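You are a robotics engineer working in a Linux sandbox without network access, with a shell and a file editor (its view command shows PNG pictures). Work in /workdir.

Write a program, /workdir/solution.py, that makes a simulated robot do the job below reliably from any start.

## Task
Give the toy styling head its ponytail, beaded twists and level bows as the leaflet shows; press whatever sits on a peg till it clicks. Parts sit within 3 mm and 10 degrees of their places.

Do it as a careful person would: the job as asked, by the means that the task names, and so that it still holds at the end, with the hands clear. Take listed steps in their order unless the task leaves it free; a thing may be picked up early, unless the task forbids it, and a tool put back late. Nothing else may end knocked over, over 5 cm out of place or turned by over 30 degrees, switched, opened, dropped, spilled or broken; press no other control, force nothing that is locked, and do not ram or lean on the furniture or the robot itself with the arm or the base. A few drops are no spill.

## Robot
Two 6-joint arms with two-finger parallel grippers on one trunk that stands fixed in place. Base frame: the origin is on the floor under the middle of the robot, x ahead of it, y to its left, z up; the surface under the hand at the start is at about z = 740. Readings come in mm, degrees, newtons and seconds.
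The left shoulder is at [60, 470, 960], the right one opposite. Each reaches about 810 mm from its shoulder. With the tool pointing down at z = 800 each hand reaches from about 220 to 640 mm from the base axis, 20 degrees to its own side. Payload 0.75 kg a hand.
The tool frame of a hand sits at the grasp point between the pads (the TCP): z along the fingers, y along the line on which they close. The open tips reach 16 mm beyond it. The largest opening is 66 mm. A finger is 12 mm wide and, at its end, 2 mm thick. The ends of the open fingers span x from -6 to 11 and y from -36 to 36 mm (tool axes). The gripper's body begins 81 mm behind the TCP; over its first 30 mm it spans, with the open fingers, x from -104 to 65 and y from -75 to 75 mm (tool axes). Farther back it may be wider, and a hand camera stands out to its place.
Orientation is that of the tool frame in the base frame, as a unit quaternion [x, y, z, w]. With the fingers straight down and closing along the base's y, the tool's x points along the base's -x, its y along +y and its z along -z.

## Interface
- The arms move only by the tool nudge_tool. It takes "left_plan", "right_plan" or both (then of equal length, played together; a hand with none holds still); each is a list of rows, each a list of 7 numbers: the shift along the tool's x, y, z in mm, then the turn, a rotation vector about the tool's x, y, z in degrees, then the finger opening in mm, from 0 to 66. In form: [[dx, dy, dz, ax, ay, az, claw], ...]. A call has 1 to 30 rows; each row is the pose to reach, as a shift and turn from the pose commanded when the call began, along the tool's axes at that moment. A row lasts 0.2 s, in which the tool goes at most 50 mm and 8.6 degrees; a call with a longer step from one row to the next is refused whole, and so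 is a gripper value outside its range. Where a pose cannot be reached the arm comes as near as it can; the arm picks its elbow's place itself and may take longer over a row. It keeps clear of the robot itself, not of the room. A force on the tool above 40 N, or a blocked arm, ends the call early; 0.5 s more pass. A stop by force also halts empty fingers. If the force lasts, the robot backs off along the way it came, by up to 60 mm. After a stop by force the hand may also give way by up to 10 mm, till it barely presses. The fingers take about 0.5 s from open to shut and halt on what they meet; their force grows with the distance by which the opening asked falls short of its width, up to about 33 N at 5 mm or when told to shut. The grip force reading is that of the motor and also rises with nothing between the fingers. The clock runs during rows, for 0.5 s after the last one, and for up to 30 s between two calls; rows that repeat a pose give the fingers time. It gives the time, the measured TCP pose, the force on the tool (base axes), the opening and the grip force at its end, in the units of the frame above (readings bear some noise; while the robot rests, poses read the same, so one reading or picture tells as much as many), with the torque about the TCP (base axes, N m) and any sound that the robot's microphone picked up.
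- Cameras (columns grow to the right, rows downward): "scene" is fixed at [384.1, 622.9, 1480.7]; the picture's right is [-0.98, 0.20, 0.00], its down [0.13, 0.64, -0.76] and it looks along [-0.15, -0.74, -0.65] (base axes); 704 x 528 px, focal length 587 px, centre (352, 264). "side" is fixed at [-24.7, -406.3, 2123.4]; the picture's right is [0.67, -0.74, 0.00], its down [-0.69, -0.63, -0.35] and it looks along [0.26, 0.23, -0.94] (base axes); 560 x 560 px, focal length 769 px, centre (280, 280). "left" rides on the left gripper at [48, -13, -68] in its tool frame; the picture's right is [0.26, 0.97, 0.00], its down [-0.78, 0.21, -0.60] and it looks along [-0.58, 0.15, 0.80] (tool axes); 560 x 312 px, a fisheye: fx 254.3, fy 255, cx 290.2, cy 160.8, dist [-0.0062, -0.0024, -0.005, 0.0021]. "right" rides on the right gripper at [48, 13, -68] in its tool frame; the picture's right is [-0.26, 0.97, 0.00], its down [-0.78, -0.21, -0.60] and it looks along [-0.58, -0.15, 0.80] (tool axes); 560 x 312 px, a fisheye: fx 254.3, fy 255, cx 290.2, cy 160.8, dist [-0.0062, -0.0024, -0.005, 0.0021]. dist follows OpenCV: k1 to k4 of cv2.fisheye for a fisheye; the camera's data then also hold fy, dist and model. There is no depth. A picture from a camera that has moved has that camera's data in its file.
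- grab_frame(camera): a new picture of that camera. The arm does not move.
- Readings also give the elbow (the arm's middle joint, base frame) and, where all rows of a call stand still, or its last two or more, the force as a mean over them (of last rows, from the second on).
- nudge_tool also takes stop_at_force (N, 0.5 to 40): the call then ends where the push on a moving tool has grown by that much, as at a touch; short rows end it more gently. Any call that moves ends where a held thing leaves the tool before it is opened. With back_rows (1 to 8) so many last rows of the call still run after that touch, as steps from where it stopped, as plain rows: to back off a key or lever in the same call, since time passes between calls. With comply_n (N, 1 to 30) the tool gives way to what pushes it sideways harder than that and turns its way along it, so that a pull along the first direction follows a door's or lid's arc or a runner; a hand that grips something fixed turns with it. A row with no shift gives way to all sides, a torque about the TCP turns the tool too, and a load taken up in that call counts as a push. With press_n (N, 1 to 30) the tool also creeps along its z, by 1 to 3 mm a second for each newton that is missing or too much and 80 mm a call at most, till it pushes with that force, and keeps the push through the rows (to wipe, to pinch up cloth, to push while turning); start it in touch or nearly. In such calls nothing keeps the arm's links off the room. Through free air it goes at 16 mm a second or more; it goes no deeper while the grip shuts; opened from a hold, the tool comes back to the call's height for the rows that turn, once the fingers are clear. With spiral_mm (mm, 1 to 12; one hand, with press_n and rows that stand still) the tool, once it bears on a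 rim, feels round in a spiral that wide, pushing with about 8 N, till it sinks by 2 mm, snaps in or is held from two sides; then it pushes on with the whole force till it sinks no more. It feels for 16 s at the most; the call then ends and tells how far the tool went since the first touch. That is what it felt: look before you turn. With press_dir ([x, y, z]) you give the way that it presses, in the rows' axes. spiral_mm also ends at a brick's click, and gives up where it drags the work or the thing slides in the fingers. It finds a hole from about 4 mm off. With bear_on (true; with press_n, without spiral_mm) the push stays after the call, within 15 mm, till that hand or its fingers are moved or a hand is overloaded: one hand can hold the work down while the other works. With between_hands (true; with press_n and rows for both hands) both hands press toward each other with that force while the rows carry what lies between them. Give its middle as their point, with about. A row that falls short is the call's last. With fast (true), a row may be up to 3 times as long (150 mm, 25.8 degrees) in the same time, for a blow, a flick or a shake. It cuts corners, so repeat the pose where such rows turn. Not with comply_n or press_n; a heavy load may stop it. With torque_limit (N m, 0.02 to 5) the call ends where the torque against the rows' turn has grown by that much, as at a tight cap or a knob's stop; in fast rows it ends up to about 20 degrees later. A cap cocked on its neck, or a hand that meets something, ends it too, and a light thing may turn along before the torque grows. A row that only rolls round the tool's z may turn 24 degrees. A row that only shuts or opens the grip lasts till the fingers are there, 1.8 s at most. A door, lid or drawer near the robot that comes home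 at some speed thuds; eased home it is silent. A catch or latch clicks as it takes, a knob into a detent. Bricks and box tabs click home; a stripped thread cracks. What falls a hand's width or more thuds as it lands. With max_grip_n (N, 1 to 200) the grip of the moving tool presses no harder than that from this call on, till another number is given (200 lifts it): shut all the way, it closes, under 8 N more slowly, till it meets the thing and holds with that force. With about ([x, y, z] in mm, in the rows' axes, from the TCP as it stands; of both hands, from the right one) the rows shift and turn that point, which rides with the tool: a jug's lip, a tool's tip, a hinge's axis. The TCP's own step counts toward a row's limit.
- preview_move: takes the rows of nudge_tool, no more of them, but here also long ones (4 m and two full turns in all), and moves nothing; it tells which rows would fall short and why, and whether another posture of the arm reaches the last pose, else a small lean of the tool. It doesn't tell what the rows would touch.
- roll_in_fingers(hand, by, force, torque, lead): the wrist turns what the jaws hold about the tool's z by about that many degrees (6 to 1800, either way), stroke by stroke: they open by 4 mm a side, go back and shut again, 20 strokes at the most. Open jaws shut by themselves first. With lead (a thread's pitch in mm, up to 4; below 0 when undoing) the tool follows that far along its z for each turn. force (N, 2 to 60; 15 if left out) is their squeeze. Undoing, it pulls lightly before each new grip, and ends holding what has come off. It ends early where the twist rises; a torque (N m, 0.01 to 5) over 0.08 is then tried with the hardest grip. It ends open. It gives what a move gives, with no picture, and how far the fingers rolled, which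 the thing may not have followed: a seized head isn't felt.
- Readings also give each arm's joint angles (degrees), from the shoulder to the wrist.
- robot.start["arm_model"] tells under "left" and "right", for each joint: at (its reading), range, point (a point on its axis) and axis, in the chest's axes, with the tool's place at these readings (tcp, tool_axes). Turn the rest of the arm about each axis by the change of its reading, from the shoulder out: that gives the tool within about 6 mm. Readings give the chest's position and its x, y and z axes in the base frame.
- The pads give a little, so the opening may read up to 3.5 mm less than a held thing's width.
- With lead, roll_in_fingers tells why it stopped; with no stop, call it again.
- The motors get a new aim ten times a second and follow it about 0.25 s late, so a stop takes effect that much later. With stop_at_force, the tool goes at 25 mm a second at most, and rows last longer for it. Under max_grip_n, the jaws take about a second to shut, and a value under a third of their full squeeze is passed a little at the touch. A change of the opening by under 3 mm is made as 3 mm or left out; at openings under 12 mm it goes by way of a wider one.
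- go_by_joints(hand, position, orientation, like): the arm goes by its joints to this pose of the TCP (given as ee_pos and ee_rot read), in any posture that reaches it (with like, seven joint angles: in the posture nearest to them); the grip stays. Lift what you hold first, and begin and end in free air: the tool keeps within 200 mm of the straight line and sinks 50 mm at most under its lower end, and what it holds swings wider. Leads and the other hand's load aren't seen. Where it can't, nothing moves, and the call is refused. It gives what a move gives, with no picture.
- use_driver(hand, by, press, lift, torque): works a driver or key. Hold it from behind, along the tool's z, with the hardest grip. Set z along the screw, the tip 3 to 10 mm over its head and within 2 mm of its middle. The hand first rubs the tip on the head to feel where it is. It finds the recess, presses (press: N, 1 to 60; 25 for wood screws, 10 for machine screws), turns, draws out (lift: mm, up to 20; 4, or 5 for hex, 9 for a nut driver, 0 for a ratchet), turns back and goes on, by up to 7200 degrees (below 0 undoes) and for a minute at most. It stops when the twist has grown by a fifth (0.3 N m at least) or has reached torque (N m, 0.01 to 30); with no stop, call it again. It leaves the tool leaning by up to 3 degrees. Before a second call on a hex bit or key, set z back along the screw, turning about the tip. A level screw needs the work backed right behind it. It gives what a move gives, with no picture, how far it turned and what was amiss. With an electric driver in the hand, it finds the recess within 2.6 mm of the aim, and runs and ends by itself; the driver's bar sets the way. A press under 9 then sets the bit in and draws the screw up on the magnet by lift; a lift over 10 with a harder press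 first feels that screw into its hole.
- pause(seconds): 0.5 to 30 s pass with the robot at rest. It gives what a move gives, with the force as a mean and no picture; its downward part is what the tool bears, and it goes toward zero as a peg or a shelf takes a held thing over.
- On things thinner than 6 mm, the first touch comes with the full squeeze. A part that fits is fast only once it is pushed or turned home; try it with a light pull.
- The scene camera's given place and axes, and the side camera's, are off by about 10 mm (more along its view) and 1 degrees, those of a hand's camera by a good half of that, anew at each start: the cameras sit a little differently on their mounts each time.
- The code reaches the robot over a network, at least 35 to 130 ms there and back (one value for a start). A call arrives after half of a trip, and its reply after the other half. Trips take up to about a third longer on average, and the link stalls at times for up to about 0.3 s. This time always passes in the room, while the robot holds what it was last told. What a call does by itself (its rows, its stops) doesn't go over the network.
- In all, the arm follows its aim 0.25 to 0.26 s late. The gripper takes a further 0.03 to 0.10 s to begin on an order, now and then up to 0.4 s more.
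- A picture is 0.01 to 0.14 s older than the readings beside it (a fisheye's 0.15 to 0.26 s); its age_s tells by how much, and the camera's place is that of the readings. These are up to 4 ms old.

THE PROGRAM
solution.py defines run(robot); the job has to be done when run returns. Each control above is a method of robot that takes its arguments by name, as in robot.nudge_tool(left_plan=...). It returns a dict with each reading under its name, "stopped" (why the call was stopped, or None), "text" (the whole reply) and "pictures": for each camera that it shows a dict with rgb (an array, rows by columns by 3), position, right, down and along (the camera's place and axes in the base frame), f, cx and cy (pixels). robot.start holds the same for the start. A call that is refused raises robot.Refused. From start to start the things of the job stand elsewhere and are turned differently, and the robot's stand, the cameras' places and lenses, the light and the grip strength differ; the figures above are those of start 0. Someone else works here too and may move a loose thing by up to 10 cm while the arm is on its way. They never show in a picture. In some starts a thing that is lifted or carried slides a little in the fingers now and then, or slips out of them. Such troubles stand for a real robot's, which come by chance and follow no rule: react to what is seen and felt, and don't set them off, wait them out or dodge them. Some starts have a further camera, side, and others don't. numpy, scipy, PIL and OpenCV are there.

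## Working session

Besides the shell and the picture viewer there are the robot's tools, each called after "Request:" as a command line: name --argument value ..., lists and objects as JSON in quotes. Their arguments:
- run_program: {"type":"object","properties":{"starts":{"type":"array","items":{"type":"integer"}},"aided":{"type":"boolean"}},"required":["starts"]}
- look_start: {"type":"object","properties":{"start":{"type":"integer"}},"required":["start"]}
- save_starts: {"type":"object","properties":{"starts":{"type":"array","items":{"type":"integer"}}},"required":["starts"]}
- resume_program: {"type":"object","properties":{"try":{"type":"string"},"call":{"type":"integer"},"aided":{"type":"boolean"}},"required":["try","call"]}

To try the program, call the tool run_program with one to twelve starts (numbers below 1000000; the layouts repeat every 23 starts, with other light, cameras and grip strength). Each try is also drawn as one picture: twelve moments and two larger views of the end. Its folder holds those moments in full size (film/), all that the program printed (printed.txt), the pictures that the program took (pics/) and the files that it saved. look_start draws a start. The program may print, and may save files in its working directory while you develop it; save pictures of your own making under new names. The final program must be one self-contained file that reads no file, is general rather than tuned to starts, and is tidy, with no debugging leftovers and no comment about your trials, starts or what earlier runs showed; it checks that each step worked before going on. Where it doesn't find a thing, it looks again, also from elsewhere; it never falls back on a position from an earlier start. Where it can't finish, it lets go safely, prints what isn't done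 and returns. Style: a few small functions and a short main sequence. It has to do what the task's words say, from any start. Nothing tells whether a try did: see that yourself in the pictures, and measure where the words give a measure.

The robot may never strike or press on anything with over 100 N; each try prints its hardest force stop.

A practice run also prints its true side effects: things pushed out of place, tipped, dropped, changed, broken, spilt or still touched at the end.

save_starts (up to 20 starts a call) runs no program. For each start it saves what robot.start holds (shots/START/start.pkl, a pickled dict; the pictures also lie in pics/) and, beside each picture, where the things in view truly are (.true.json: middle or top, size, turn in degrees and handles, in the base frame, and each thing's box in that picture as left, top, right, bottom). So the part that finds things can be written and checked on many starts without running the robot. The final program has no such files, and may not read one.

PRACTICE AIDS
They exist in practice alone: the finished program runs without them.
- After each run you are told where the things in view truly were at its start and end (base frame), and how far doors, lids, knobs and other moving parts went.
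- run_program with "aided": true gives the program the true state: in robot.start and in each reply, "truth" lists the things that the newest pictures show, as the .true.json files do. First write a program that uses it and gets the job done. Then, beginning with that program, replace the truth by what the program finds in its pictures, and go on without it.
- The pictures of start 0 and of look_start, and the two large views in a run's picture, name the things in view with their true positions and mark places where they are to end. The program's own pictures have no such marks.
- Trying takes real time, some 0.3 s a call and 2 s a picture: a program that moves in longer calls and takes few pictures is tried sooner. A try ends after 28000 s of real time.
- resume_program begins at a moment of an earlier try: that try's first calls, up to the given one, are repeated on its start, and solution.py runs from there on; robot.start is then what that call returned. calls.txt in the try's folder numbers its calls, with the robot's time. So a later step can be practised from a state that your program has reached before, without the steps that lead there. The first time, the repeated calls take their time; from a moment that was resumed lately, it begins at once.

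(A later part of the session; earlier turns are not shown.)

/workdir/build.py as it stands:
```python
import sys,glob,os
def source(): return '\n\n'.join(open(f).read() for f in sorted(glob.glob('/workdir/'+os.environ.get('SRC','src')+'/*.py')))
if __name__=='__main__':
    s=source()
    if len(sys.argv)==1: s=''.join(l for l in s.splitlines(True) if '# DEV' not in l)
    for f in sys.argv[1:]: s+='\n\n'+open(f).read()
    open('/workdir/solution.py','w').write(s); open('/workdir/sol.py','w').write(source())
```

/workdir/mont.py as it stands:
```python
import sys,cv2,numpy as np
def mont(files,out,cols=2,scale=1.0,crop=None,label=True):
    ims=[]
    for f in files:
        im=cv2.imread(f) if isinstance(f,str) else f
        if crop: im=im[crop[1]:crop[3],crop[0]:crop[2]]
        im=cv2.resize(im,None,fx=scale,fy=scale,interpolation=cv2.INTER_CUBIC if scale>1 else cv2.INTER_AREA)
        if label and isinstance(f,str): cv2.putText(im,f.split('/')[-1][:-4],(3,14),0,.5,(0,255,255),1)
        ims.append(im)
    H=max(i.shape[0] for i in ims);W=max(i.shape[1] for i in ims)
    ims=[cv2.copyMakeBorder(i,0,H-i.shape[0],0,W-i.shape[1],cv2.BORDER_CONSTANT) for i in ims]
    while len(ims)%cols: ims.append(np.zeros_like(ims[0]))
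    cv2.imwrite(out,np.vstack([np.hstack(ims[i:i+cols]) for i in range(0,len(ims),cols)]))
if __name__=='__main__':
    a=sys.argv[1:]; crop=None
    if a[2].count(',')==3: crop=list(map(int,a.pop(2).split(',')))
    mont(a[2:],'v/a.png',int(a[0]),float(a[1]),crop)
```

Request:
run_program --starts '[381494,161925,426451,283906,250519,685322,349305,635016,91775,438521,700995,896074]'

```text
start 381494: the program ran to its end; ended at 819 s after 495 calls; force stops 0; side effects: none; picture: runs/033_start381494/film.png
truly, at the start (base frame, mm): pink toy scrunchie middle [278.0, -184.0, 747.0], turned 68.0 degrees; yellow ponytail ring middle [527.0, 144.0, 746.0], turned -120.0 degrees; white hair bead middle [374.0, -63.0, 748.0], turned 153.0 degrees; purple hair bead middle [358.0, 131.0, 748.0], turned -152.0 degrees; white hair bead middle [287.0, 200.0, 748.0], turned -21.0 degrees; purple hair bead middle [524.0, 18.0, 748.0], turned -157.0 degrees; ponytail stem middle [351.0, 194.0, 751.0], turned 30.0 degrees; curly hair puff middle [471.0, -282.0, 763.0], turned -149.0 degrees; pink banded hair twist middle [330.0, 334.0, 750.0], turned 137.0 degrees; pink ball bobble middle [301.0, 81.0, 751.0], turned 42.0 degrees; blue banded hair twist middle [371.0, -138.0, 750.0], turned -10.0 degrees; blue ball bobble middle [539.0, -102.0, 751.0], turned 71.0 degrees; green toy bow middle [509.0, 216.0, 748.0], turned 0.0 degrees; green toy bow middle [246.0, -262.0, 748.0], turned -49.0 degrees
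truly, at the end (base frame, mm): pink toy scrunchie middle [429.0, 49.0, 916.0], turned -141.0 degrees; yellow ponytail ring middle [429.0, 49.0, 930.0], turned -105.0 degrees; white hair bead middle [439.0, -14.0, 899.0], turned -7.0 degrees; purple hair bead middle [441.0, 123.0, 909.0], turned 39.0 degrees; white hair bead middle [439.0, 112.0, 899.0], turned -11.0 degrees; purple hair bead middle [441.0, -25.0, 909.0], turned 67.0 degrees; ponytail stem middle [428.0, 49.0, 928.0], turned -31.0 degrees; curly hair puff middle [428.0, 49.0, 968.0], turned 152.0 degrees; pink banded hair twist middle [440.0, 115.0, 903.0], turned 103.0 degrees; pink ball bobble middle [444.0, 139.0, 924.0], turned 76.0 degrees; blue banded hair twist middle [440.0, -17.0, 903.0], turned -123.0 degrees; blue ball bobble middle [444.0, -41.0, 924.0], turned 17.0 degrees; green toy bow middle [380.0, 82.0, 879.0], turned -128.0 degrees; green toy bow middle [380.0, 16.0, 879.0], turned -51.0 degrees; white round brick middle [288.0, -511.0, 752.0], turned 84.0 degrees; white two-by-two brick middle [357.0, -514.0, 752.0], turned 86.0 degrees
stem: the part is no longer where it was

start 161925: the program ran to its end; ended at 996 s after 544 calls; force stops 0; side effects: none; picture: runs/033_start161925/film.png
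truly, at the start (base frame, mm): pink toy scrunchie middle [406.0, -210.0, 747.0], turned -171.0 degrees; yellow ponytail ring middle [440.0, 64.0, 746.0], turned 93.0 degrees; white hair bead middle [403.0, -297.0, 748.0], turned 143.0 degrees; purple hair bead middle [614.0, 134.0, 748.0], turned 92.0 degrees; white hair bead middle [351.0, 125.0, 748.0], turned -2.0 degrees; purple hair bead middle [463.0, -319.0, 748.0], turned 33.0 degrees; ponytail stem middle [588.0, 46.0, 751.0], turned -34.0 degrees; curly hair puff middle [573.0, -226.0, 763.0], turned 136.0 degrees; pink banded hair twist middle [583.0, -23.0, 750.0], turned -15.0 degrees; pink ball bobble middle [476.0, 14.0, 751.0], turned -168.0 degrees; blue banded hair twist middle [453.0, -399.0, 750.0], turned 173.0 degrees; blue ball bobble middle [370.0, 6.0, 751.0], turned -129.0 degrees; green toy bow middle [350.0, -102.0, 748.0], turned 28.0 degrees; green toy bow middle [289.0, -53.0, 748.0], turned 113.0 degrees
truly, at the end (base frame, mm): pink toy scrunchie middle [478.0, -101.0, 916.0], turned 69.0 degrees; yellow ponytail ring middle [478.0, -101.0, 930.0], turned 152.0 degrees; white hair bead middle [489.0, -164.0, 899.0], turned -170.0 degrees; purple hair bead middle [491.0, -175.0, 909.0], turned 124.0 degrees; white hair bead middle [489.0, -38.0, 899.0], turned -39.0 degrees; purple hair bead middle [491.0, -27.0, 909.0], turned -177.0 degrees; ponytail stem middle [478.0, -101.0, 928.0], turned 161.0 degrees; curly hair puff middle [478.0, -101.0, 968.0], turned 45.0 degrees; pink banded hair twist middle [490.0, -35.0, 903.0], turned -70.0 degrees; pink ball bobble middle [494.0, -11.0, 924.0], turned -62.0 degrees; blue banded hair twist middle [490.0, -167.0, 903.0], turned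 -137.0 degrees; blue ball bobble middle [494.0, -191.0, 924.0], turned 148.0 degrees; green toy bow middle [430.0, -134.0, 879.0], turned -52.0 degrees; green toy bow middle [430.0, -68.0, 879.0], turned 52.0 degrees; floral chest drawer middle [448.0, 497.0, 780.0], turned -87.0 degrees; gold drawer knob middle [353.0, 517.0, 749.0], turned -90.0 degrees
stem: the part is no longer where it was
pink twist: the part cannot be brought there as it is held
purple bead: the part is no longer where it was

start 426451: the program ran to its end; ended at 714 s after 441 calls; force stops 0; side effects: none; picture: runs/033_start426451/film.png
truly, at the start (base frame, mm): pink toy scrunchie middle [315.0, -325.0, 747.0], turned -86.0 degrees; yellow ponytail ring middle [361.0, -155.0, 746.0], turned 100.0 degrees; white hair bead middle [541.0, 28.0, 748.0], turned 120.0 degrees; purple hair bead middle [479.0, 253.0, 748.0], turned 85.0 degrees; white hair bead middle [388.0, 131.0, 748.0], turned -54.0 degrees; purple hair bead middle [300.0, -239.0, 748.0], turned 152.0 degrees; ponytail stem middle [362.0, 243.0, 751.0], turned 148.0 degrees; curly hair puff middle [322.0, -23.0, 763.0], turned -102.0 degrees; pink banded hair twist middle [557.0, 184.0, 750.0], turned 94.0 degrees; pink ball bobble middle [410.0, 70.0, 751.0], turned -102.0 degrees; blue banded hair twist middle [498.0, -163.0, 750.0], turned -9.0 degrees; blue ball bobble middle [338.0, -101.0, 751.0], turned 151.0 degrees; green toy bow middle [498.0, 89.0, 748.0], turned -101.0 degrees; green toy bow middle [511.0, -228.0, 748.0], turned 114.0 degrees; grooved mirror post middle [503.0, 522.0, 790.0], turned 90.0 degrees; floral chest drawer middle [398.0, 547.0, 780.0], turned -87.0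 degrees
truly, at the end (base frame, mm): pink toy scrunchie middle [428.0, -50.0, 916.0], turned 87.0 degrees; yellow ponytail ring middle [428.0, -51.0, 930.0], turned 71.0 degrees; white hair bead middle [439.0, -114.0, 899.0], turned -8.0 degrees; purple hair bead middle [441.0, 23.0, 909.0], turned -31.0 degrees; white hair bead middle [439.0, 12.0, 899.0], turned -47.0 degrees; purple hair bead middle [441.0, -125.0, 909.0], turned -150.0 degrees; ponytail stem middle [428.0, -51.0, 928.0], turned 2.0 degrees; curly hair puff middle [428.0, -51.0, 968.0], turned -41.0 degrees; pink banded hair twist middle [440.0, 15.0, 903.0], turned 171.0 degrees; pink ball bobble middle [444.0, 39.0, 924.0], turned 85.0 degrees; blue banded hair twist middle [440.0, -117.0, 903.0], turned -171.0 degrees; blue ball bobble middle [444.0, -141.0, 924.0], turned -10.0 degrees; green toy bow middle [380.0, -18.0, 879.0], turned 52.0 degrees; green toy bow middle [380.0, -84.0, 879.0], turned -52.0 degrees; floral chest drawer middle [398.0, 547.0, 780.0], turned -87.0 degrees; gold drawer knob middle [303.0, 567.0, 749.0], turned -90.0 degrees

start 283906: the program ran to its end; ended at 932 s after 539 calls; force stops 0; side effects: none; picture: runs/033_start283906/film.png
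truly, at the start (base frame, mm): pink toy scrunchie middle [359.0, -239.0, 747.0], turned -165.0 degrees; yellow ponytail ring middle [296.0, 87.0, 746.0], turned 143.0 degrees; white hair bead middle [301.0, 15.0, 748.0], turned -169.0 degrees; purple hair bead middle [312.0, -68.0, 748.0], turned -11.0 degrees; white hair bead middle [254.0, -54.0, 748.0], turned 27.0 degrees; purple hair bead middle [533.0, -103.0, 748.0], turned 93.0 degrees; ponytail stem middle [507.0, -160.0, 751.0], turned -132.0 degrees; curly hair puff middle [456.0, -286.0, 763.0], turned 19.0 degrees; pink banded hair twist middle [502.0, 112.0, 750.0], turned 99.0 degrees; pink ball bobble middle [467.0, 194.0, 751.0], turned -88.0 degrees; blue banded hair twist middle [394.0, -160.0, 750.0], turned -40.0 degrees; blue ball bobble middle [406.0, 70.0, 751.0], turned 120.0 degrees; green toy bow middle [612.0, 82.0, 748.0], turned -2.0 degrees; green toy bow middle [299.0, -179.0, 748.0], turned -68.0 degrees; leaflet middle [666.0, -172.0, 873.0], turned -93.0 degrees
truly, at the end (base frame, mm): pink toy scrunchie middle [428.0, -51.0, 916.0], turned 16.0 degrees; yellow ponytail ring middle [429.0, -52.0, 930.0], turned -91.0 degrees; white hair bead middle [439.0, -114.0, 899.0], turned 18.0 degrees; purple hair bead middle [441.0, 23.0, 909.0], turned 113.0 degrees; white hair bead middle [439.0, 12.0, 899.0], turned -111.0 degrees; purple hair bead middle [441.0, -125.0, 909.0], turned -68.0 degrees; ponytail stem middle [428.0, -51.0, 928.0], turned 90.0 degrees; curly hair puff middle [428.0, -51.0, 968.0], turned 141.0 degrees; pink banded hair twist middle [440.0, 15.0, 903.0], turned 170.0 degrees; pink ball bobble middle [444.0, 39.0, 924.0], turned 125.0 degrees; blue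 banded hair twist middle [440.0, -117.0, 903.0], turned -122.0 degrees; blue ball bobble middle [444.0, -141.0, 924.0], turned 19.0 degrees; green toy bow middle [380.0, -84.0, 879.0], turned 128.0 degrees; green toy bow middle [380.0, -18.0, 879.0], turned 52.0 degrees; grooved mirror post middle [503.0, 522.0, 790.0], turned 90.0 degrees; floral chest drawer middle [398.0, 637.0, 780.0], turned -95.0 degrees

start 250519: the program ran to its end; ended at 1203 s after 617 calls; force stops 0; side effects: none; picture: runs/033_start250519/film.png
truly, at the start (base frame, mm): pink toy scrunchie middle [375.0, 229.0, 747.0], turned -88.0 degrees; yellow ponytail ring middle [556.0, 327.0, 746.0], turned -93.0 degrees; white hair bead middle [583.0, -193.0, 748.0], turned 47.0 degrees; purple hair bead middle [354.0, -8.0, 748.0], turned -101.0 degrees; white hair bead middle [412.0, 291.0, 748.0], turned 6.0 degrees; purple hair bead middle [353.0, -200.0, 748.0], turned -128.0 degrees; ponytail stem middle [514.0, 24.0, 751.0], turned -104.0 degrees; curly hair puff middle [578.0, -50.0, 763.0], turned -94.0 degrees; pink banded hair twist middle [563.0, 55.0, 750.0], turned 152.0 degrees; pink ball bobble middle [534.0, 227.0, 751.0], turned -84.0 degrees; blue banded hair twist middle [501.0, -111.0, 750.0], turned 98.0 degrees; blue ball bobble middle [390.0, -95.0, 751.0], turned 152.0 degrees; green toy bow middle [321.0, 135.0, 748.0], turned -131.0 degrees; green toy bow middle [421.0, -36.0, 748.0], turned 13.0 degrees
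truly, at the end (base frame, mm): pink toy scrunchie middle [479.0, 99.0, 916.0], turned 76.0 degrees; yellow ponytail ring middle [478.0, 99.0, 930.0], turned 12.0 degrees; white hair bead middle [489.0, 36.0, 899.0], turned -51.0 degrees; purple hair bead middle [491.0, 174.0, 909.0], turned -18.0 degrees; white hair bead middle [489.0, 162.0, 899.0], turned -71.0 degrees; purple hair bead middle [491.0, 25.0, 909.0], turned -10.0 degrees; ponytail stem middle [478.0, 99.0, 928.0], turned 157.0 degrees; curly hair puff middle [478.0, 99.0, 968.0], turned -19.0 degrees; pink banded hair twist middle [490.0, 165.0, 903.0], turned 171.0 degrees; pink ball bobble middle [494.0, 189.0, 924.0], turned 110.0 degrees; blue banded hair twist middle [490.0, 34.0, 903.0], turned -162.0 degrees; blue ball bobble middle [494.0, 9.0, 924.0], turned -180.0 degrees; green toy bow middle [430.0, 66.0, 879.0], turned 128.0 degrees; green toy bow middle [430.0, 132.0, 879.0], turned -129.0 degrees; white round brick middle [338.0, -460.0, 752.0], turned 84.0 degrees; white one-by-two brick middle [337.0, -513.0, 752.0], turned -89.0 degrees
stem: the part is no longer where it was

start 685322: the program ran to its end; ended at 821 s after 488 calls; force stops 0; side effects: none; picture: runs/033_start685322/film.png
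truly, at the start (base frame, mm): pink toy scrunchie middle [299.0, 30.0, 747.0], turned -16.0 degrees; yellow ponytail ring middle [366.0, -32.0, 746.0], turned -141.0 degrees; white hair bead middle [276.0, -87.0, 748.0], turned 155.0 degrees; purple hair bead middle [302.0, -144.0, 748.0], turned 174.0 degrees; white hair bead middle [436.0, -11.0, 748.0], turned -93.0 degrees; purple hair bead middle [288.0, -33.0, 748.0], turned 131.0 degrees; ponytail stem middle [521.0, -249.0, 751.0], turned -89.0 degrees; curly hair puff middle [511.0, -325.0, 763.0], turned -100.0 degrees; pink banded hair twist middle [417.0, 119.0, 750.0], turned -105.0 degrees; pink ball bobble middle [327.0, -97.0, 751.0], turned -47.0 degrees; blue banded hair twist middle [347.0, -251.0, 750.0], turned -141.0 degrees; blue ball bobble middle [446.0, -368.0, 751.0], turned 21.0 degrees; green toy bow middle [539.0, -183.0, 748.0], turned 37.0 degrees; green toy bow middle [355.0, -333.0, 748.0], turned 147.0 degrees; leaflet middle [681.0, -285.0, 873.0], turned -90.0 degrees
truly, at the end (base frame, mm): pink toy scrunchie middle [428.0, -150.0, 916.0], turned -151.0 degrees; yellow ponytail ring middle [428.0, -150.0, 930.0], turned -154.0 degrees; white hair bead middle [439.0, -214.0, 899.0], turned 146.0 degrees; purple hair bead middle [441.0, -225.0, 909.0], turned 110.0 degrees; white hair bead middle [439.0, -88.0, 899.0], turned -44.0 degrees; purple hair bead middle [441.0, -77.0, 909.0], turned -54.0 degrees; ponytail stem middle [428.0, -151.0, 928.0], turned 45.0 degrees; curly hair puff middle [428.0, -151.0, 968.0], turned 66.0 degrees; pink banded hair twist middle [440.0, -85.0, 903.0], turned 170.0 degrees; pink ball bobble middle [444.0, -61.0, 924.0], turned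 58.0 degrees; blue banded hair twist middle [440.0, -217.0, 903.0], turned -40.0 degrees; blue ball bobble middle [444.0, -241.0, 924.0], turned 48.0 degrees; green toy bow middle [380.0, -184.0, 879.0], turned 128.0 degrees; green toy bow middle [380.0, -118.0, 879.0], turned 52.0 degrees; floral chest drawer middle [398.0, 447.0, 780.0], turned -87.0 degrees; gold drawer knob middle [303.0, 467.0, 749.0], turned -90.0 degrees

start 349305: the program ran to its end; ended at 696 s after 431 calls; force stops 0; side effects: none; picture: runs/033_start349305/film.png
truly, at the start (base frame, mm): pink toy scrunchie middle [265.0, -75.0, 747.0], turned 134.0 degrees; yellow ponytail ring middle [309.0, 221.0, 746.0], turned -120.0 degrees; white hair bead middle [505.0, -223.0, 748.0], turned -169.0 degrees; purple hair bead middle [308.0, 109.0, 748.0], turned -87.0 degrees; white hair bead middle [488.0, 135.0, 748.0], turned 52.0 degrees; purple hair bead middle [307.0, -272.0, 748.0], turned 114.0 degrees; ponytail stem middle [430.0, 190.0, 751.0], turned -155.0 degrees; curly hair puff middle [408.0, -154.0, 763.0], turned -121.0 degrees; pink banded hair twist middle [578.0, 273.0, 750.0], turned 33.0 degrees; pink ball bobble middle [279.0, 157.0, 751.0], turned 15.0 degrees; blue banded hair twist middle [337.0, 81.0, 750.0], turned 144.0 degrees; blue ball bobble middle [557.0, -88.0, 751.0], turned -94.0 degrees; green toy bow middle [365.0, 201.0, 748.0], turned -104.0 degrees; green toy bow middle [438.0, -242.0, 748.0], turned -25.0 degrees; floral chest drawer middle [398.0, 597.0, 780.0], turned -87.0 degrees; grooved mirror post middle [503.0, 572.0, 790.0], turned 90.0 degrees
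truly, at the end (base frame, mm): pink toy scrunchie middle [429.0, -1.0, 916.0], turned 88.0 degrees; yellow ponytail ring middle [428.0, -2.0, 930.0], turned 15.0 degrees; white hair bead middle [439.0, -64.0, 899.0], turned -8.0 degrees; purple hair bead middle [441.0, 74.0, 909.0], turned -53.0 degrees; white hair bead middle [439.0, 62.0, 899.0], turned -129.0 degrees; purple hair bead middle [441.0, -75.0, 909.0], turned 173.0 degrees; ponytail stem middle [428.0, -1.0, 928.0], turned -15.0 degrees; curly hair puff middle [428.0, -1.0, 968.0], turned 164.0 degrees; pink banded hair twist middle [440.0, 65.0, 903.0], turned -180.0 degrees; pink ball bobble middle [444.0, 89.0, 924.0], turned -19.0 degrees; blue banded hair twist middle [440.0, -66.0, 903.0], turned -128.0 degrees; blue ball bobble middle [444.0, -91.0, 924.0], turned 134.0 degrees; green toy bow middle [380.0, 32.0, 879.0], turned -128.0 degrees; green toy bow middle [380.0, -34.0, 879.0], turned -52.0 degrees; white round brick middle [288.0, -560.0, 752.0], turned 84.0 degrees; floral chest drawer middle [398.0, 597.0, 780.0], turned -87.0 degrees

start 635016: the program ran to its end; ended at 755 s after 466 calls; force stops 0; side effects: none; picture: runs/033_start635016/film.png
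truly, at the start (base frame, mm): pink toy scrunchie middle [308.0, -275.0, 747.0], turned 100.0 degrees; yellow ponytail ring middle [261.0, -18.0, 746.0], turned 153.0 degrees; white hair bead middle [552.0, -201.0, 748.0], turned 171.0 degrees; purple hair bead middle [296.0, 40.0, 748.0], turned -74.0 degrees; white hair bead middle [498.0, -200.0, 748.0], turned 146.0 degrees; purple hair bead middle [304.0, -109.0, 748.0], turned -65.0 degrees; ponytail stem middle [523.0, 100.0, 751.0], turned 143.0 degrees; curly hair puff middle [406.0, -327.0, 763.0], turned 130.0 degrees; pink banded hair twist middle [527.0, -266.0, 750.0], turned 101.0 degrees; pink ball bobble middle [561.0, 166.0, 751.0], turned -109.0 degrees; blue banded hair twist middle [529.0, -387.0, 750.0], turned 11.0 degrees; blue ball bobble middle [340.0, -180.0, 751.0], turned -169.0 degrees; green toy bow middle [384.0, -234.0, 748.0], turned -77.0 degrees; green toy bow middle [322.0, -345.0, 748.0], turned -128.0 degrees; leaflet middle [687.0, -226.0, 873.0], turned -90.0 degrees
truly, at the end (base frame, mm): pink toy scrunchie middle [428.0, -101.0, 916.0], turned 10.0 degrees; yellow ponytail ring middle [429.0, -101.0, 930.0], turned 140.0 degrees; white hair bead middle [439.0, -164.0, 899.0], turned -11.0 degrees; purple hair bead middle [441.0, -27.0, 909.0], turned 140.0 degrees; white hair bead middle [439.0, -38.0, 899.0], turned 34.0 degrees; purple hair bead middle [441.0, -175.0, 909.0], turned -129.0 degrees; ponytail stem middle [428.0, -101.0, 928.0], turned 89.0 degrees; curly hair puff middle [428.0, -101.0, 968.0], turned 40.0 degrees; pink banded hair twist middle [440.0, -35.0, 903.0], turned 170.0 degrees; pink ball bobble middle [444.0, -11.0, 924.0], turned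 -83.0 degrees; blue banded hair twist middle [440.0, -167.0, 903.0], turned 180.0 degrees; blue ball bobble middle [444.0, -191.0, 924.0], turned -14.0 degrees; green toy bow middle [380.0, -134.0, 879.0], turned -52.0 degrees; green toy bow middle [380.0, -68.0, 879.0], turned -128.0 degrees; floral chest drawer middle [398.0, 497.0, 780.0], turned -87.0 degrees; gold drawer knob middle [303.0, 517.0, 749.0], turned -90.0 degrees
ring: the part is no longer where it was

start 91775: the program ran to its end; ended at 893 s after 504 calls; force stops 0; side effects: none; picture: runs/033_start91775/film.png
truly, at the start (base frame, mm): pink toy scrunchie middle [406.0, -210.0, 747.0], turned -171.0 degrees; yellow ponytail ring middle [440.0, 64.0, 746.0], turned 93.0 degrees; white hair bead middle [403.0, -297.0, 748.0], turned 143.0 degrees; purple hair bead middle [614.0, 134.0, 748.0], turned 92.0 degrees; white hair bead middle [351.0, 125.0, 748.0], turned -2.0 degrees; purple hair bead middle [463.0, -319.0, 748.0], turned 33.0 degrees; ponytail stem middle [588.0, 46.0, 751.0], turned -34.0 degrees; curly hair puff middle [573.0, -226.0, 763.0], turned 136.0 degrees; pink banded hair twist middle [583.0, -23.0, 750.0], turned -15.0 degrees; pink ball bobble middle [476.0, 14.0, 751.0], turned -168.0 degrees; blue banded hair twist middle [453.0, -399.0, 750.0], turned 173.0 degrees; blue ball bobble middle [370.0, 6.0, 751.0], turned -129.0 degrees; green toy bow middle [350.0, -102.0, 748.0], turned 28.0 degrees; green toy bow middle [289.0, -53.0, 748.0], turned 113.0 degrees
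truly, at the end (base frame, mm): pink toy scrunchie middle [478.0, -100.0, 916.0], turned 70.0 degrees; yellow ponytail ring middle [479.0, -101.0, 930.0], turned 152.0 degrees; white hair bead middle [489.0, -164.0, 899.0], turned -146.0 degrees; purple hair bead middle [491.0, -27.0, 909.0], turned 172.0 degrees; white hair bead middle [489.0, -38.0, 899.0], turned -179.0 degrees; purple hair bead middle [492.0, -175.0, 909.0], turned 158.0 degrees; ponytail stem middle [478.0, -101.0, 928.0], turned 158.0 degrees; curly hair puff middle [478.0, -101.0, 968.0], turned 45.0 degrees; pink banded hair twist middle [490.0, -35.0, 903.0], turned -166.0 degrees; pink ball bobble middle [494.0, -11.0, 924.0], turned -62.0 degrees; blue banded hair twist middle [490.0, -167.0, 903.0], turned -139.0 degrees; blue ball bobble middle [494.0, -191.0, 924.0], turned 148.0 degrees; green toy bow middle [430.0, -134.0, 879.0], turned -52.0 degrees; green toy bow middle [430.0, -68.0, 879.0], turned 52.0 degrees; floral chest drawer middle [448.0, 497.0, 780.0], turned -87.0 degrees; gold drawer knob middle [353.0, 517.0, 749.0], turned -90.0 degrees
stem: the part is no longer where it was
pink twist: the part is no longer where it was
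pink twist: the part is no longer where it was

start 438521: the program ran to its end; ended at 982 s after 548 calls; force stops 0; side effects: none; picture: runs/033_start438521/film.png
truly, at the start (base frame, mm): pink toy scrunchie middle [375.0, 229.0, 747.0], turned -88.0 degrees; yellow ponytail ring middle [556.0, 326.0, 746.0], turned -93.0 degrees; white hair bead middle [582.0, -193.0, 748.0], turned 47.0 degrees; purple hair bead middle [354.0, -8.0, 748.0], turned -101.0 degrees; white hair bead middle [412.0, 291.0, 748.0], turned 6.0 degrees; purple hair bead middle [353.0, -201.0, 748.0], turned -128.0 degrees; ponytail stem middle [514.0, 24.0, 751.0], turned -104.0 degrees; curly hair puff middle [578.0, -50.0, 763.0], turned -94.0 degrees; pink banded hair twist middle [563.0, 54.0, 750.0], turned 152.0 degrees; pink ball bobble middle [534.0, 227.0, 751.0], turned -84.0 degrees; blue banded hair twist middle [501.0, -112.0, 750.0], turned 98.0 degrees; blue ball bobble middle [390.0, -95.0, 751.0], turned 152.0 degrees; green toy bow middle [321.0, 135.0, 748.0], turned -131.0 degrees; green toy bow middle [421.0, -37.0, 748.0], turned 13.0 degrees
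truly, at the end (base frame, mm): pink toy scrunchie middle [479.0, 99.0, 916.0], turned 75.0 degrees; yellow ponytail ring middle [478.0, 99.0, 930.0], turned 12.0 degrees; white hair bead middle [489.0, 36.0, 899.0], turned -47.0 degrees; purple hair bead middle [491.0, 173.0, 909.0], turned -17.0 degrees; white hair bead middle [489.0, 162.0, 899.0], turned -66.0 degrees; purple hair bead middle [491.0, 25.0, 909.0], turned -15.0 degrees; ponytail stem middle [478.0, 99.0, 928.0], turned 159.0 degrees; curly hair puff middle [478.0, 99.0, 968.0], turned 102.0 degrees; pink banded hair twist middle [490.0, 165.0, 903.0], turned 167.0 degrees; pink ball bobble middle [494.0, 189.0, 924.0], turned 110.0 degrees; blue banded hair twist middle [490.0, 33.0, 903.0], turned -161.0 degrees; blue ball bobble middle [494.0, 9.0, 924.0], turned -180.0 degrees; green toy bow middle [430.0, 66.0, 879.0], turned 128.0 degrees; green toy bow middle [430.0, 132.0, 879.0], turned -128.0 degrees; white round brick middle [338.0, -461.0, 752.0], turned 84.0 degrees; white one-by-two brick middle [336.0, -514.0, 752.0], turned -89.0 degrees
stem: the part is no longer where it was
puff: the part cannot be brought there as it is held

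start 700995: the program ran to its end; ended at 927 s after 537 calls; force stops 1, the hardest at 40 N; side effects: none; picture: runs/033_start700995/film.png
truly, at the start (base frame, mm): pink toy scrunchie middle [327.0, -355.0, 747.0], turned 97.0 degrees; yellow ponytail ring middle [316.0, -191.0, 746.0], turned -83.0 degrees; white hair bead middle [462.0, -364.0, 748.0], turned -8.0 degrees; purple hair bead middle [299.0, 107.0, 748.0], turned -12.0 degrees; white hair bead middle [255.0, -59.0, 748.0], turned -142.0 degrees; purple hair bead middle [350.0, -245.0, 748.0], turned -167.0 degrees; ponytail stem middle [381.0, 28.0, 751.0], turned -150.0 degrees; curly hair puff middle [479.0, -291.0, 763.0], turned -54.0 degrees; pink banded hair twist middle [601.0, 115.0, 750.0], turned -148.0 degrees; pink ball bobble middle [511.0, -50.0, 751.0], turned -136.0 degrees; blue banded hair twist middle [521.0, -451.0, 750.0], turned 12.0 degrees; blue ball bobble middle [256.0, -383.0, 751.0], turned -114.0 degrees; green toy bow middle [440.0, 45.0, 748.0], turned -95.0 degrees; green toy bow middle [505.0, -204.0, 748.0], turned -14.0 degrees; leaflet middle [687.0, -276.0, 873.0], turned -90.0 degrees
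truly, at the end (base frame, mm): pink toy scrunchie middle [428.0, -151.0, 916.0], turned 38.0 degrees; yellow ponytail ring middle [429.0, -151.0, 930.0], turned 143.0 degrees; white hair bead middle [440.0, -214.0, 899.0], turned 8.0 degrees; purple hair bead middle [442.0, -77.0, 909.0], turned -115.0 degrees; white hair bead middle [440.0, -88.0, 899.0], turned 12.0 degrees; ponytail stem middle [428.0, -151.0, 928.0], turned 74.0 degrees; curly hair puff middle [428.0, -151.0, 968.0], turned -69.0 degrees; pink banded hair twist middle [440.0, -85.0, 903.0], turned 103.0 degrees; pink ball bobble middle [444.0, -61.0, 924.0], turned -80.0 degrees; blue banded hair twist middle [440.0, -217.0, 903.0], turned -179.0 degrees; blue ball bobble middle [444.0, -241.0, 924.0], turned -71.0 degrees; green toy bow middle [380.0, -118.0, 879.0], turned 51.0 degrees; green toy bow middle [380.0, -184.0, 879.0], turned 129.0 degrees; floral chest drawer middle [398.0, 537.0, 780.0], turned -95.0 degrees; grooved mirror post middle [503.0, 422.0, 790.0], turned 90.0 degrees; floral chest drawer middle [398.0, 627.0, 780.0], turned -86.0 degrees
pink bobble: the part does not go onto its pin

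start 896074: the program ran to its end; ended at 1076 s after 645 calls; force stops 0; side effects: none; picture: runs/033_start896074/film.png
truly, at the start (base frame, mm): pink toy scrunchie middle [359.0, -239.0, 747.0], turned -165.0 degrees; yellow ponytail ring middle [296.0, 87.0, 746.0], turned 143.0 degrees; white hair bead middle [301.0, 15.0, 748.0], turned -169.0 degrees; purple hair bead middle [312.0, -68.0, 748.0], turned -11.0 degrees; white hair bead middle [254.0, -54.0, 748.0], turned 27.0 degrees; purple hair bead middle [533.0, -103.0, 748.0], turned 93.0 degrees; ponytail stem middle [507.0, -160.0, 751.0], turned -132.0 degrees; curly hair puff middle [456.0, -286.0, 763.0], turned 19.0 degrees; pink banded hair twist middle [502.0, 112.0, 750.0], turned 99.0 degrees; pink ball bobble middle [467.0, 194.0, 751.0], turned -88.0 degrees; blue banded hair twist middle [394.0, -160.0, 750.0], turned -40.0 degrees; blue ball bobble middle [406.0, 70.0, 751.0], turned 120.0 degrees; green toy bow middle [612.0, 82.0, 748.0], turned -2.0 degrees; green toy bow middle [299.0, -179.0, 748.0], turned -68.0 degrees
truly, at the end (base frame, mm): pink toy scrunchie middle [424.0, -44.0, 910.0], turned -160.0 degrees; yellow ponytail ring middle [315.0, -60.0, 756.0], turned 56.0 degrees; white hair bead middle [301.0, 15.0, 748.0], turned -169.0 degrees; purple hair bead middle [299.0, -86.0, 748.0], turned -6.0 degrees; white hair bead middle [254.0, -54.0, 748.0], turned 27.0 degrees; purple hair bead middle [533.0, -103.0, 748.0], turned 93.0 degrees; ponytail stem middle [342.0, 144.0, 764.0], turned 159.0 degrees; curly hair puff middle [232.0, 143.0, 768.0], turned -118.0 degrees; pink ball bobble middle [467.0, 194.0, 751.0], turned -88.0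 degrees; blue banded hair twist middle [394.0, -160.0, 750.0], turned -40.0 degrees; blue ball bobble middle [406.0, 70.0, 751.0], turned 120.0 degrees; green toy bow middle [612.0, 82.0, 748.0], turned -2.0 degrees; green toy bow middle [299.0, -179.0, 748.0], turned -68.0 degrees; floral chest drawer middle [398.0, 547.0, 780.0], turned -87.0 degrees; gold drawer knob middle [303.0, 567.0, 749.0], turned -90.0 degrees; grooved mirror post middle [503.0, 522.0, 790.0], turned 90.0 degrees
scrunchie: the part does not go onto its pin
puff: the part is no longer where it was
puff: the part does not go onto its pin
puff: the part does not go onto its pin
puff: the part does not go onto its pin
puff: the part does not go onto its pin
puff: the part does not go onto its pin
puff: the part does not go onto its pin
puff: the fingers did not close on the part as meant
puff: the fingers did not close on the part as meant
puff: the fingers did not close on the part as meant
puff: the part does not go onto its pin
puff: the part does not go onto its pin
puff: the fingers did not close on the part as meant
puff: the fingers did not close on the part as meant
puff: the fingers did not close on the part as meant
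puff: the fingers did not close on the part as meant
Not done: puff, pink twist, blue twist, white bead, white bead, purple bead, purple bead, pink bobble, blue bobble, bow, bow. The puff: it kept going wrong.
```

View /workdir/runs/033_start896074/film.png

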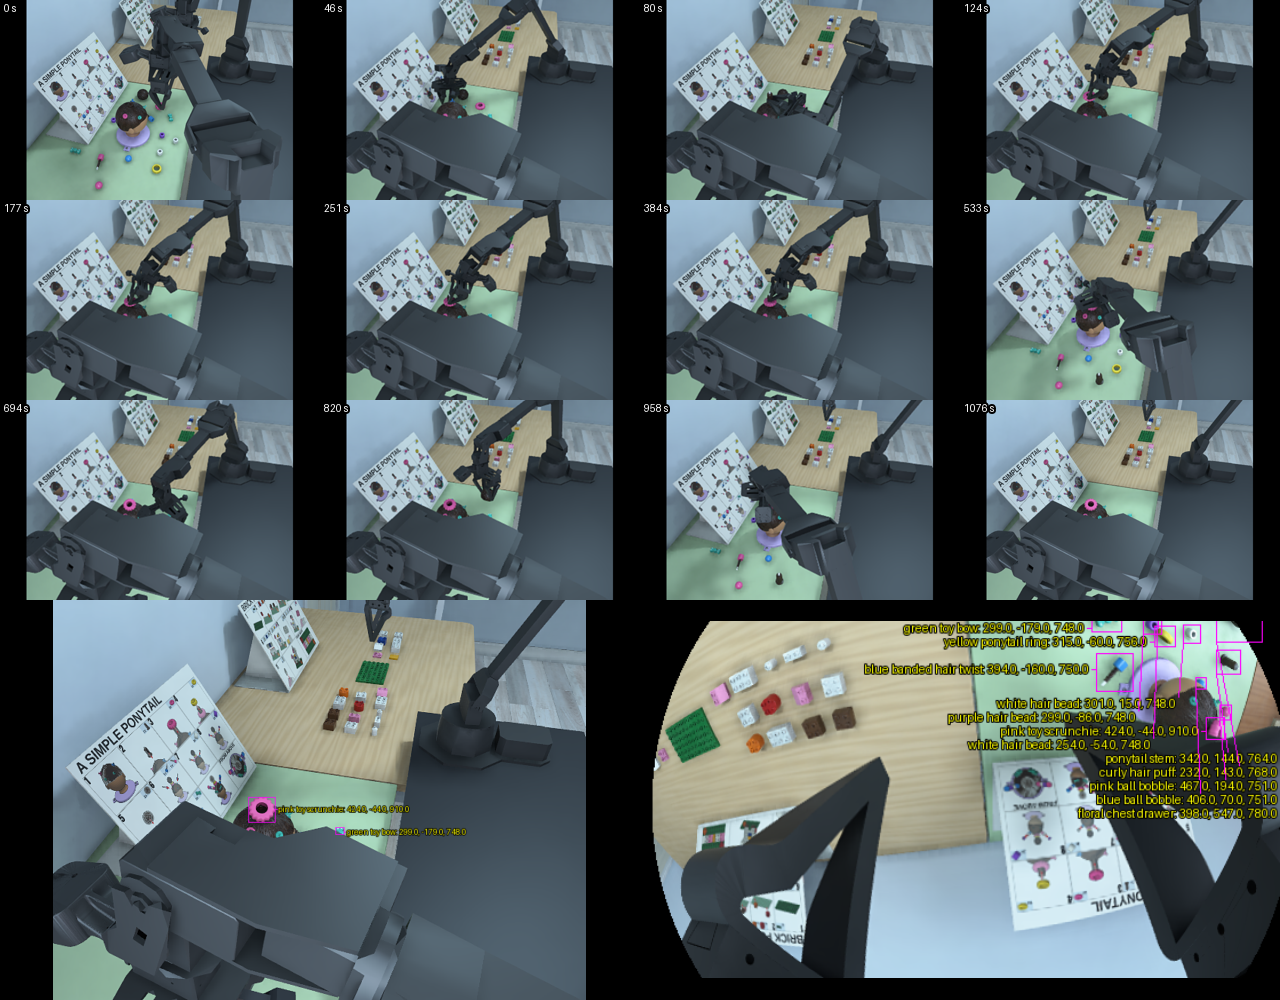

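```bash
cd /workdir && ls runs/033_start896074; sed -n 30,175p runs/033_start896074/calls.txt | cut -c1-70 | awk '{printf "%s | ", $0} END{print ""}' | cut -c1-5000; ls runs/033_start896074/pics/*.png | xargs -n1 basename | head -70 | tr '\n' ' '; python3 build.py dev.py
```

```text
calls.txt
film
film.png
pics
printed.txt
solution.py
30 55.9 s grab_frame | 31 61.6 s nudge_tool | 32 65.2 s nudge_tool | 33 65.2 s grab_frame | 34 67.3 s nudge_tool | 35 67.3 s grab_frame | 36 69.4 s nudge_tool | 37 69.5 s grab_frame | 38 71.1 s nudge_tool | 39 71.2 s grab_frame | 40 72.6 s nudge_tool | 41 73.8 s nudge_tool | 42 75.6 s nudge_tool | 43 79.6 s nudge_tool | 44 81.2 s nudge_tool | 45 82.8 s nudge_tool | 46 84.4 s nudge_tool | 47 85.6 s nudge_tool | 48 87.4 s nudge_tool | 49 89.0 s nudge_tool | 50 90.6 s nudge_tool | 51 92.5 s nudge_tool | 52 94.1 s nudge_tool | 53 95.7 s nudge_tool | 54 95.8 s grab_frame | 55 101.7 s nudge_tool | 56 103.7 s nudge_tool | 57 103.7 s grab_frame | 58 105.3 s nudge_tool | 59 105.4 s grab_frame | 60 106.9 s nudge_tool | 61 107.9 s nudge_tool | 62 107.9 s grab_frame | 63 109.8 s nudge_tool | 64 111.7 s nudge_tool | 65 111.8 s grab_frame | 66 117.4 s nudge_tool | 67 119.2 s nudge_tool | 68 119.2 s grab_frame | 69 120.7 s nudge_tool | 70 120.7 s grab_frame | 71 122.0 s nudge_tool | 72 123.2 s nudge_tool | 73 124.4 s nudge_tool | 74 125.6 s nudge_tool | 75 127.0 s nudge_tool | 76 128.2 s nudge_tool | 77 129.4 s nudge_tool | 78 130.6 s nudge_tool | 79 132.2 s nudge_tool | 80 133.7 s nudge_tool | 81 138.9 s nudge_tool | 82 140.1 s nudge_tool | 83 141.7 s nudge_tool | 84 143.3 s nudge_tool | 85 148.5 s nudge_tool | 86 149.7 s nudge_tool | 87 151.3 s nudge_tool | 88 152.8 s nudge_tool | 89 157.5 s nudge_tool | 90 158.9 s nudge_tool | 91 160.2 s nudge_tool |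 92 161.8 s nudge_tool | 93 167.0 s nudge_tool | 94 168.4 s nudge_tool | 95 170.0 s nudge_tool | 96 171.6 s nudge_tool | 97 176.8 s nudge_tool | 98 178.0 s nudge_tool | 99 179.6 s nudge_tool | 100 181.2 s nudge_tool | 101 185.9 s nudge_tool | 102 187.3 s nudge_tool | 103 188.7 s nudge_tool | 104 190.3 s nudge_tool | 105 195.5 s nudge_tool | 106 196.7 s nudge_tool | 107 198.2 s nudge_tool | 108 199.8 s nudge_tool | 109 205.0 s nudge_tool | 110 206.2 s nudge_tool | 111 207.8 s nudge_tool | 112 209.4 s nudge_tool | 113 213.2 s nudge_tool | 114 214.4 s nudge_tool | 115 216.0 s nudge_tool | 116 217.6 s nudge_tool | 117 222.8 s nudge_tool | 118 222.8 s grab_frame | 119 224.8 s nudge_tool | 120 224.8 s grab_frame | 121 226.9 s nudge_tool | 122 227.0 s grab_frame | 123 228.9 s nudge_tool | 124 228.9 s grab_frame | 125 230.4 s nudge_tool | 126 230.5 s grab_frame | 127 231.8 s nudge_tool | 128 232.8 s nudge_tool | 129 234.0 s nudge_tool | 130 235.2 s nudge_tool | 131 236.4 s nudge_tool | 132 237.6 s nudge_tool | 133 238.7 s nudge_tool | 134 239.9 s nudge_tool | 135 241.1 s nudge_tool | 136 242.3 s nudge_tool | 137 243.9 s nudge_tool | 138 245.5 s nudge_tool | 139 250.7 s nudge_tool | 140 251.8 s nudge_tool | 141 253.4 s nudge_tool | 142 255.0 s nudge_tool | 143 260.2 s nudge_tool | 144 261.6 s nudge_tool | 145 263.2 s nudge_tool | 146 264.8 s nudge_tool | 147 269.6 s nudge_tool | 148 271.0 s nudge_tool | 149 272.4 s nudge_tool | 150 274.0 s nudge_tool | 151 279.2 s nudge_tool | 152 280.4 s nudge_tool | 153 281.9 s nudge_tool | 154 283.5 s nudge_tool | 155 288.7 s nudge_tool | 156 289.9 s nudge_tool | 157 291.1 s nudge_tool | 158 292.7 s nudge_tool | 159 294.3 s nudge_tool | 160 297.7 s nudge_tool | 161 298.5 s go_by_joints | 162 300.3 s nudge_tool | 163 301.8 s nudge_tool | 164 303.4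 s nudge_tool | 165 307.0 s nudge_tool | 166 308.4 s nudge_tool | 167 309.9 s nudge_tool | 168 311.5 s nudge_tool | 169 316.5 s nudge_tool | 170 317.9 s nudge_tool | 171 319.3 s nudge_tool | 172 320.9 s nudge_tool | 173 326.2 s nudge_tool | 174 327.6 s nudge_tool | 175 329.2 s nudge_tool | 
000_left.png 000_right.png 000_scene.png 000_side.png 005_left.png 007_left.png 011_left.png 014_left.png 017_left.png 019_left.png 023_right.png 026_right.png 028_right.png 034_right.png 038_right.png 042_right.png 045_right.png 047_right.png 049_right.png 068_right.png 072_right.png 074_right.png 078_right.png 081_right.png 085_right.png 087_right.png 146_right.png 148_right.png 150_right.png 152_right.png 154_right.png 213_right.png 215_right.png 217_right.png 219_right.png 221_right.png 276_right.png 280_right.png 285_right.png 288_left.png 290_left.png 294_left.png 298_left.png 301_left.png 303_left.png 317_left.png 319_left.png 321_left.png 323_left.png 326_left.png 339_left.png 342_left.png 345_left.png 349_right.png 351_right.png 353_right.png 356_right.png 359_right.png 361_right.png 373_right.png 376_right.png 378_right.png 380_right.png 383_right.png 386_right.png 390_right.png 392_right.png 399_right.png 402_right.png 407_right.png xargs: basename: terminated by signal 13
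```

```bash
cd /workdir && python3 - <<'E'
import cv2,glob
from mont import mont
ims=[]
for n in '049_right 068_right 081_right 085_right 087_right 146_right 154_right 213_right 221_right 276_right 280_right 301_left'.split():
    im=cv2.imread(f'runs/033_start896074/pics/{n}.png'); cv2.putText(im,n,(5,20),0,.6,(0,0,255),2); ims.append(im[:,60:500])
mont(ims,'v/a.png',3,1)
E
```

```text
(no output)
```

View /workdir/v/a.png

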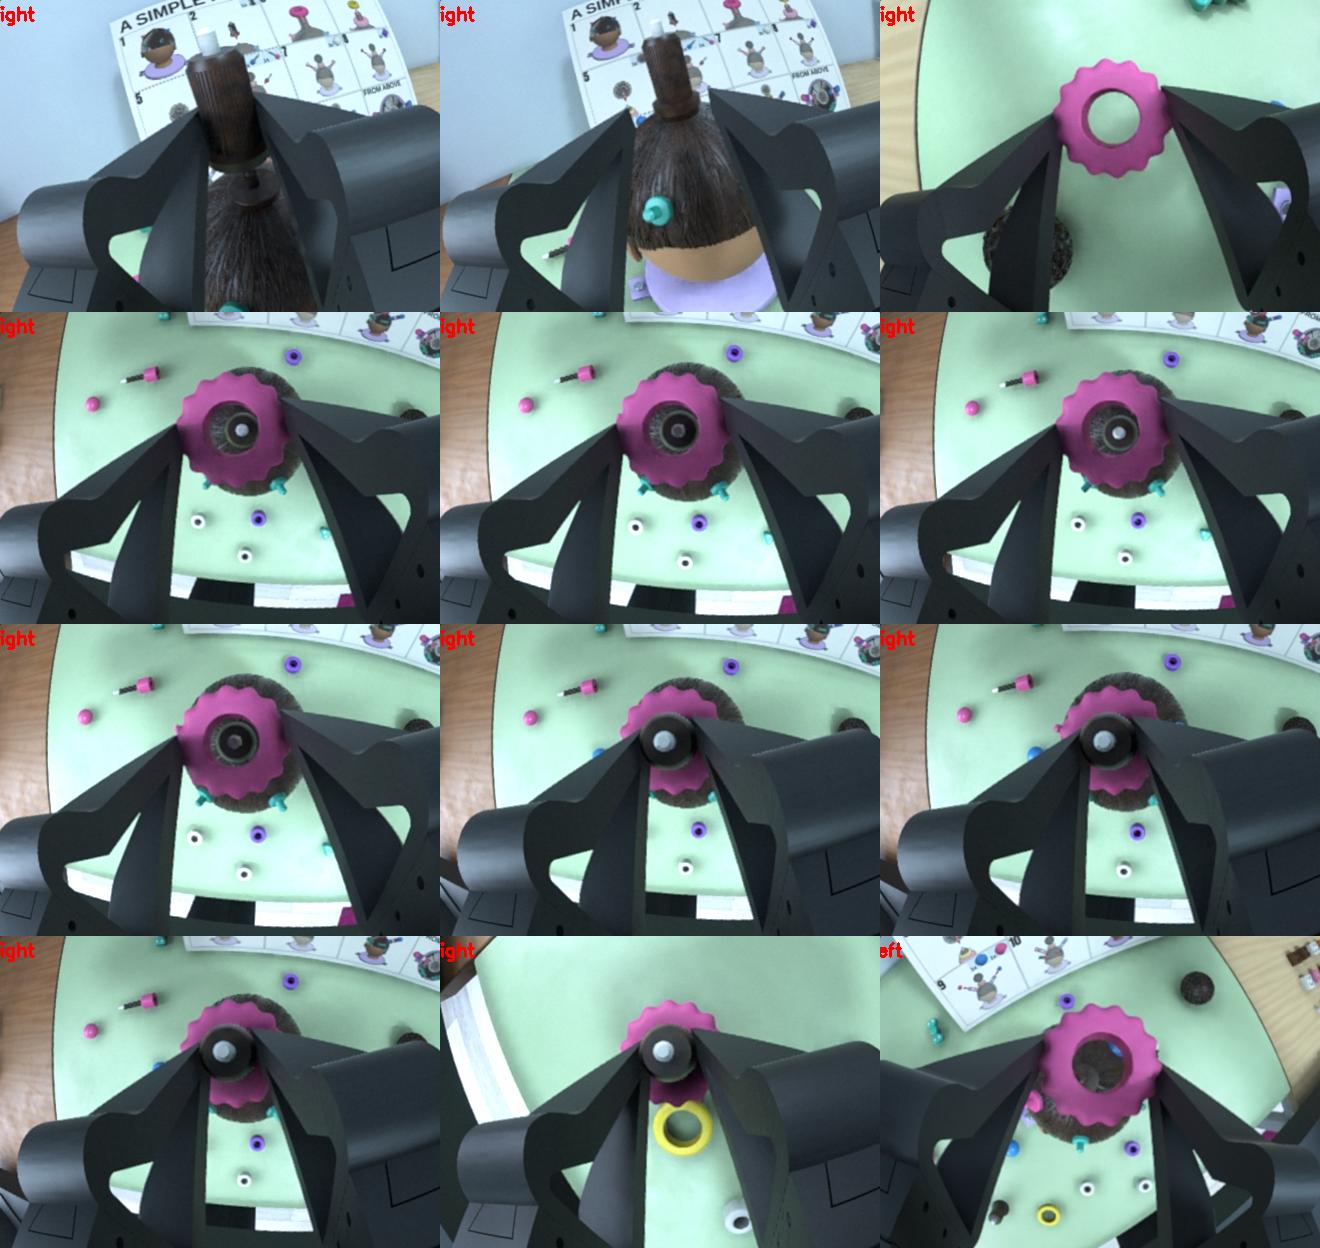

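Request:
run_program --starts '[896074,700995]'

```text
start 896074: the program ran to its end; ended at 829 s after 498 calls; force stops 0; side effects: none; picture: runs/034_start896074/film.png
truly, at the start (base frame, mm): pink toy scrunchie middle [359.0, -239.0, 747.0], turned -165.0 degrees; yellow ponytail ring middle [296.0, 87.0, 746.0], turned 143.0 degrees; white hair bead middle [301.0, 15.0, 748.0], turned -169.0 degrees; purple hair bead middle [312.0, -68.0, 748.0], turned -11.0 degrees; white hair bead middle [254.0, -54.0, 748.0], turned 27.0 degrees; purple hair bead middle [533.0, -103.0, 748.0], turned 93.0 degrees; ponytail stem middle [507.0, -160.0, 751.0], turned -132.0 degrees; curly hair puff middle [456.0, -286.0, 763.0], turned 19.0 degrees; pink banded hair twist middle [502.0, 112.0, 750.0], turned 99.0 degrees; pink ball bobble middle [467.0, 194.0, 751.0], turned -88.0 degrees; blue banded hair twist middle [394.0, -160.0, 750.0], turned -40.0 degrees; blue ball bobble middle [406.0, 70.0, 751.0], turned 120.0 degrees; green toy bow middle [612.0, 82.0, 748.0], turned -2.0 degrees; green toy bow middle [299.0, -179.0, 748.0], turned -68.0 degrees
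truly, at the end (base frame, mm): pink toy scrunchie middle [428.0, -50.0, 916.0], turned 91.0 degrees; yellow ponytail ring middle [429.0, -51.0, 930.0], turned -91.0 degrees; white hair bead middle [439.0, -114.0, 899.0], turned 20.0 degrees; purple hair bead middle [441.0, 23.0, 909.0], turned 112.0 degrees; white hair bead middle [440.0, 12.0, 899.0], turned -170.0 degrees; purple hair bead middle [441.0, -125.0, 909.0], turned -57.0 degrees; ponytail stem middle [428.0, -51.0, 928.0], turned -53.0 degrees; curly hair puff middle [428.0, -51.0, 968.0], turned 141.0 degrees; pink banded hair twist middle [440.0, 15.0, 903.0], turned 170.0 degrees; pink ball bobble middle [444.0, 39.0, 924.0], turned 125.0 degrees; blue banded hair twist middle [440.0, -117.0, 903.0], turned -119.0 degrees; blue ball bobble middle [444.0, -141.0, 924.0], turned 123.0 degrees; green toy bow middle [380.0, -84.0, 879.0], turned 128.0 degrees; green toy bow middle [380.0, -18.0, 879.0], turned 52.0 degrees; floral chest drawer middle [398.0, 547.0, 780.0], turned -87.0 degrees; grooved mirror post middle [503.0, 522.0, 790.0], turned 90.0 degrees
calls 498 real 658 cpu 76

start 700995: the program ran to its end; ended at 743 s after 449 calls; force stops 0; side effects: none; picture: runs/034_start700995/film.png
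truly, at the start (base frame, mm): pink toy scrunchie middle [327.0, -355.0, 747.0], turned 97.0 degrees; yellow ponytail ring middle [316.0, -191.0, 746.0], turned -83.0 degrees; white hair bead middle [462.0, -364.0, 748.0], turned -8.0 degrees; purple hair bead middle [299.0, 107.0, 748.0], turned -12.0 degrees; white hair bead middle [255.0, -59.0, 748.0], turned -142.0 degrees; purple hair bead middle [350.0, -245.0, 748.0], turned -167.0 degrees; ponytail stem middle [381.0, 28.0, 751.0], turned -150.0 degrees; curly hair puff middle [479.0, -291.0, 763.0], turned -54.0 degrees; pink banded hair twist middle [601.0, 115.0, 750.0], turned -148.0 degrees; pink ball bobble middle [511.0, -50.0, 751.0], turned -136.0 degrees; blue banded hair twist middle [521.0, -451.0, 750.0], turned 12.0 degrees; blue ball bobble middle [256.0, -383.0, 751.0], turned -114.0 degrees; green toy bow middle [440.0, 45.0, 748.0], turned -95.0 degrees; green toy bow middle [505.0, -204.0, 748.0], turned -14.0 degrees; leaflet middle [687.0, -276.0, 873.0], turned -90.0 degrees
truly, at the end (base frame, mm): pink toy scrunchie middle [429.0, -151.0, 916.0], turned 38.0 degrees; yellow ponytail ring middle [428.0, -150.0, 930.0], turned -53.0 degrees; white hair bead middle [439.0, -214.0, 899.0], turned 6.0 degrees; purple hair bead middle [441.0, -77.0, 909.0], turned -126.0 degrees; white hair bead middle [440.0, -88.0, 899.0], turned 11.0 degrees; ponytail stem middle [428.0, -151.0, 928.0], turned 59.0 degrees; curly hair puff middle [428.0, -151.0, 968.0], turned -69.0 degrees; pink banded hair twist middle [440.0, -85.0, 903.0], turned 103.0 degrees; pink ball bobble middle [444.0, -61.0, 924.0], turned -42.0 degrees; blue banded hair twist middle [440.0, -217.0, 903.0], turned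 179.0 degrees; blue ball bobble middle [444.0, -241.0, 924.0], turned -70.0 degrees; green toy bow middle [380.0, -118.0, 879.0], turned 51.0 degrees; green toy bow middle [380.0, -184.0, 879.0], turned -51.0 degrees; floral chest drawer middle [398.0, 537.0, 780.0], turned -95.0 degrees; grooved mirror post middle [503.0, 422.0, 790.0], turned 90.0 degrees; floral chest drawer middle [398.0, 627.0, 780.0], turned -86.0 degrees
calls 449 real 585 cpu 71
```

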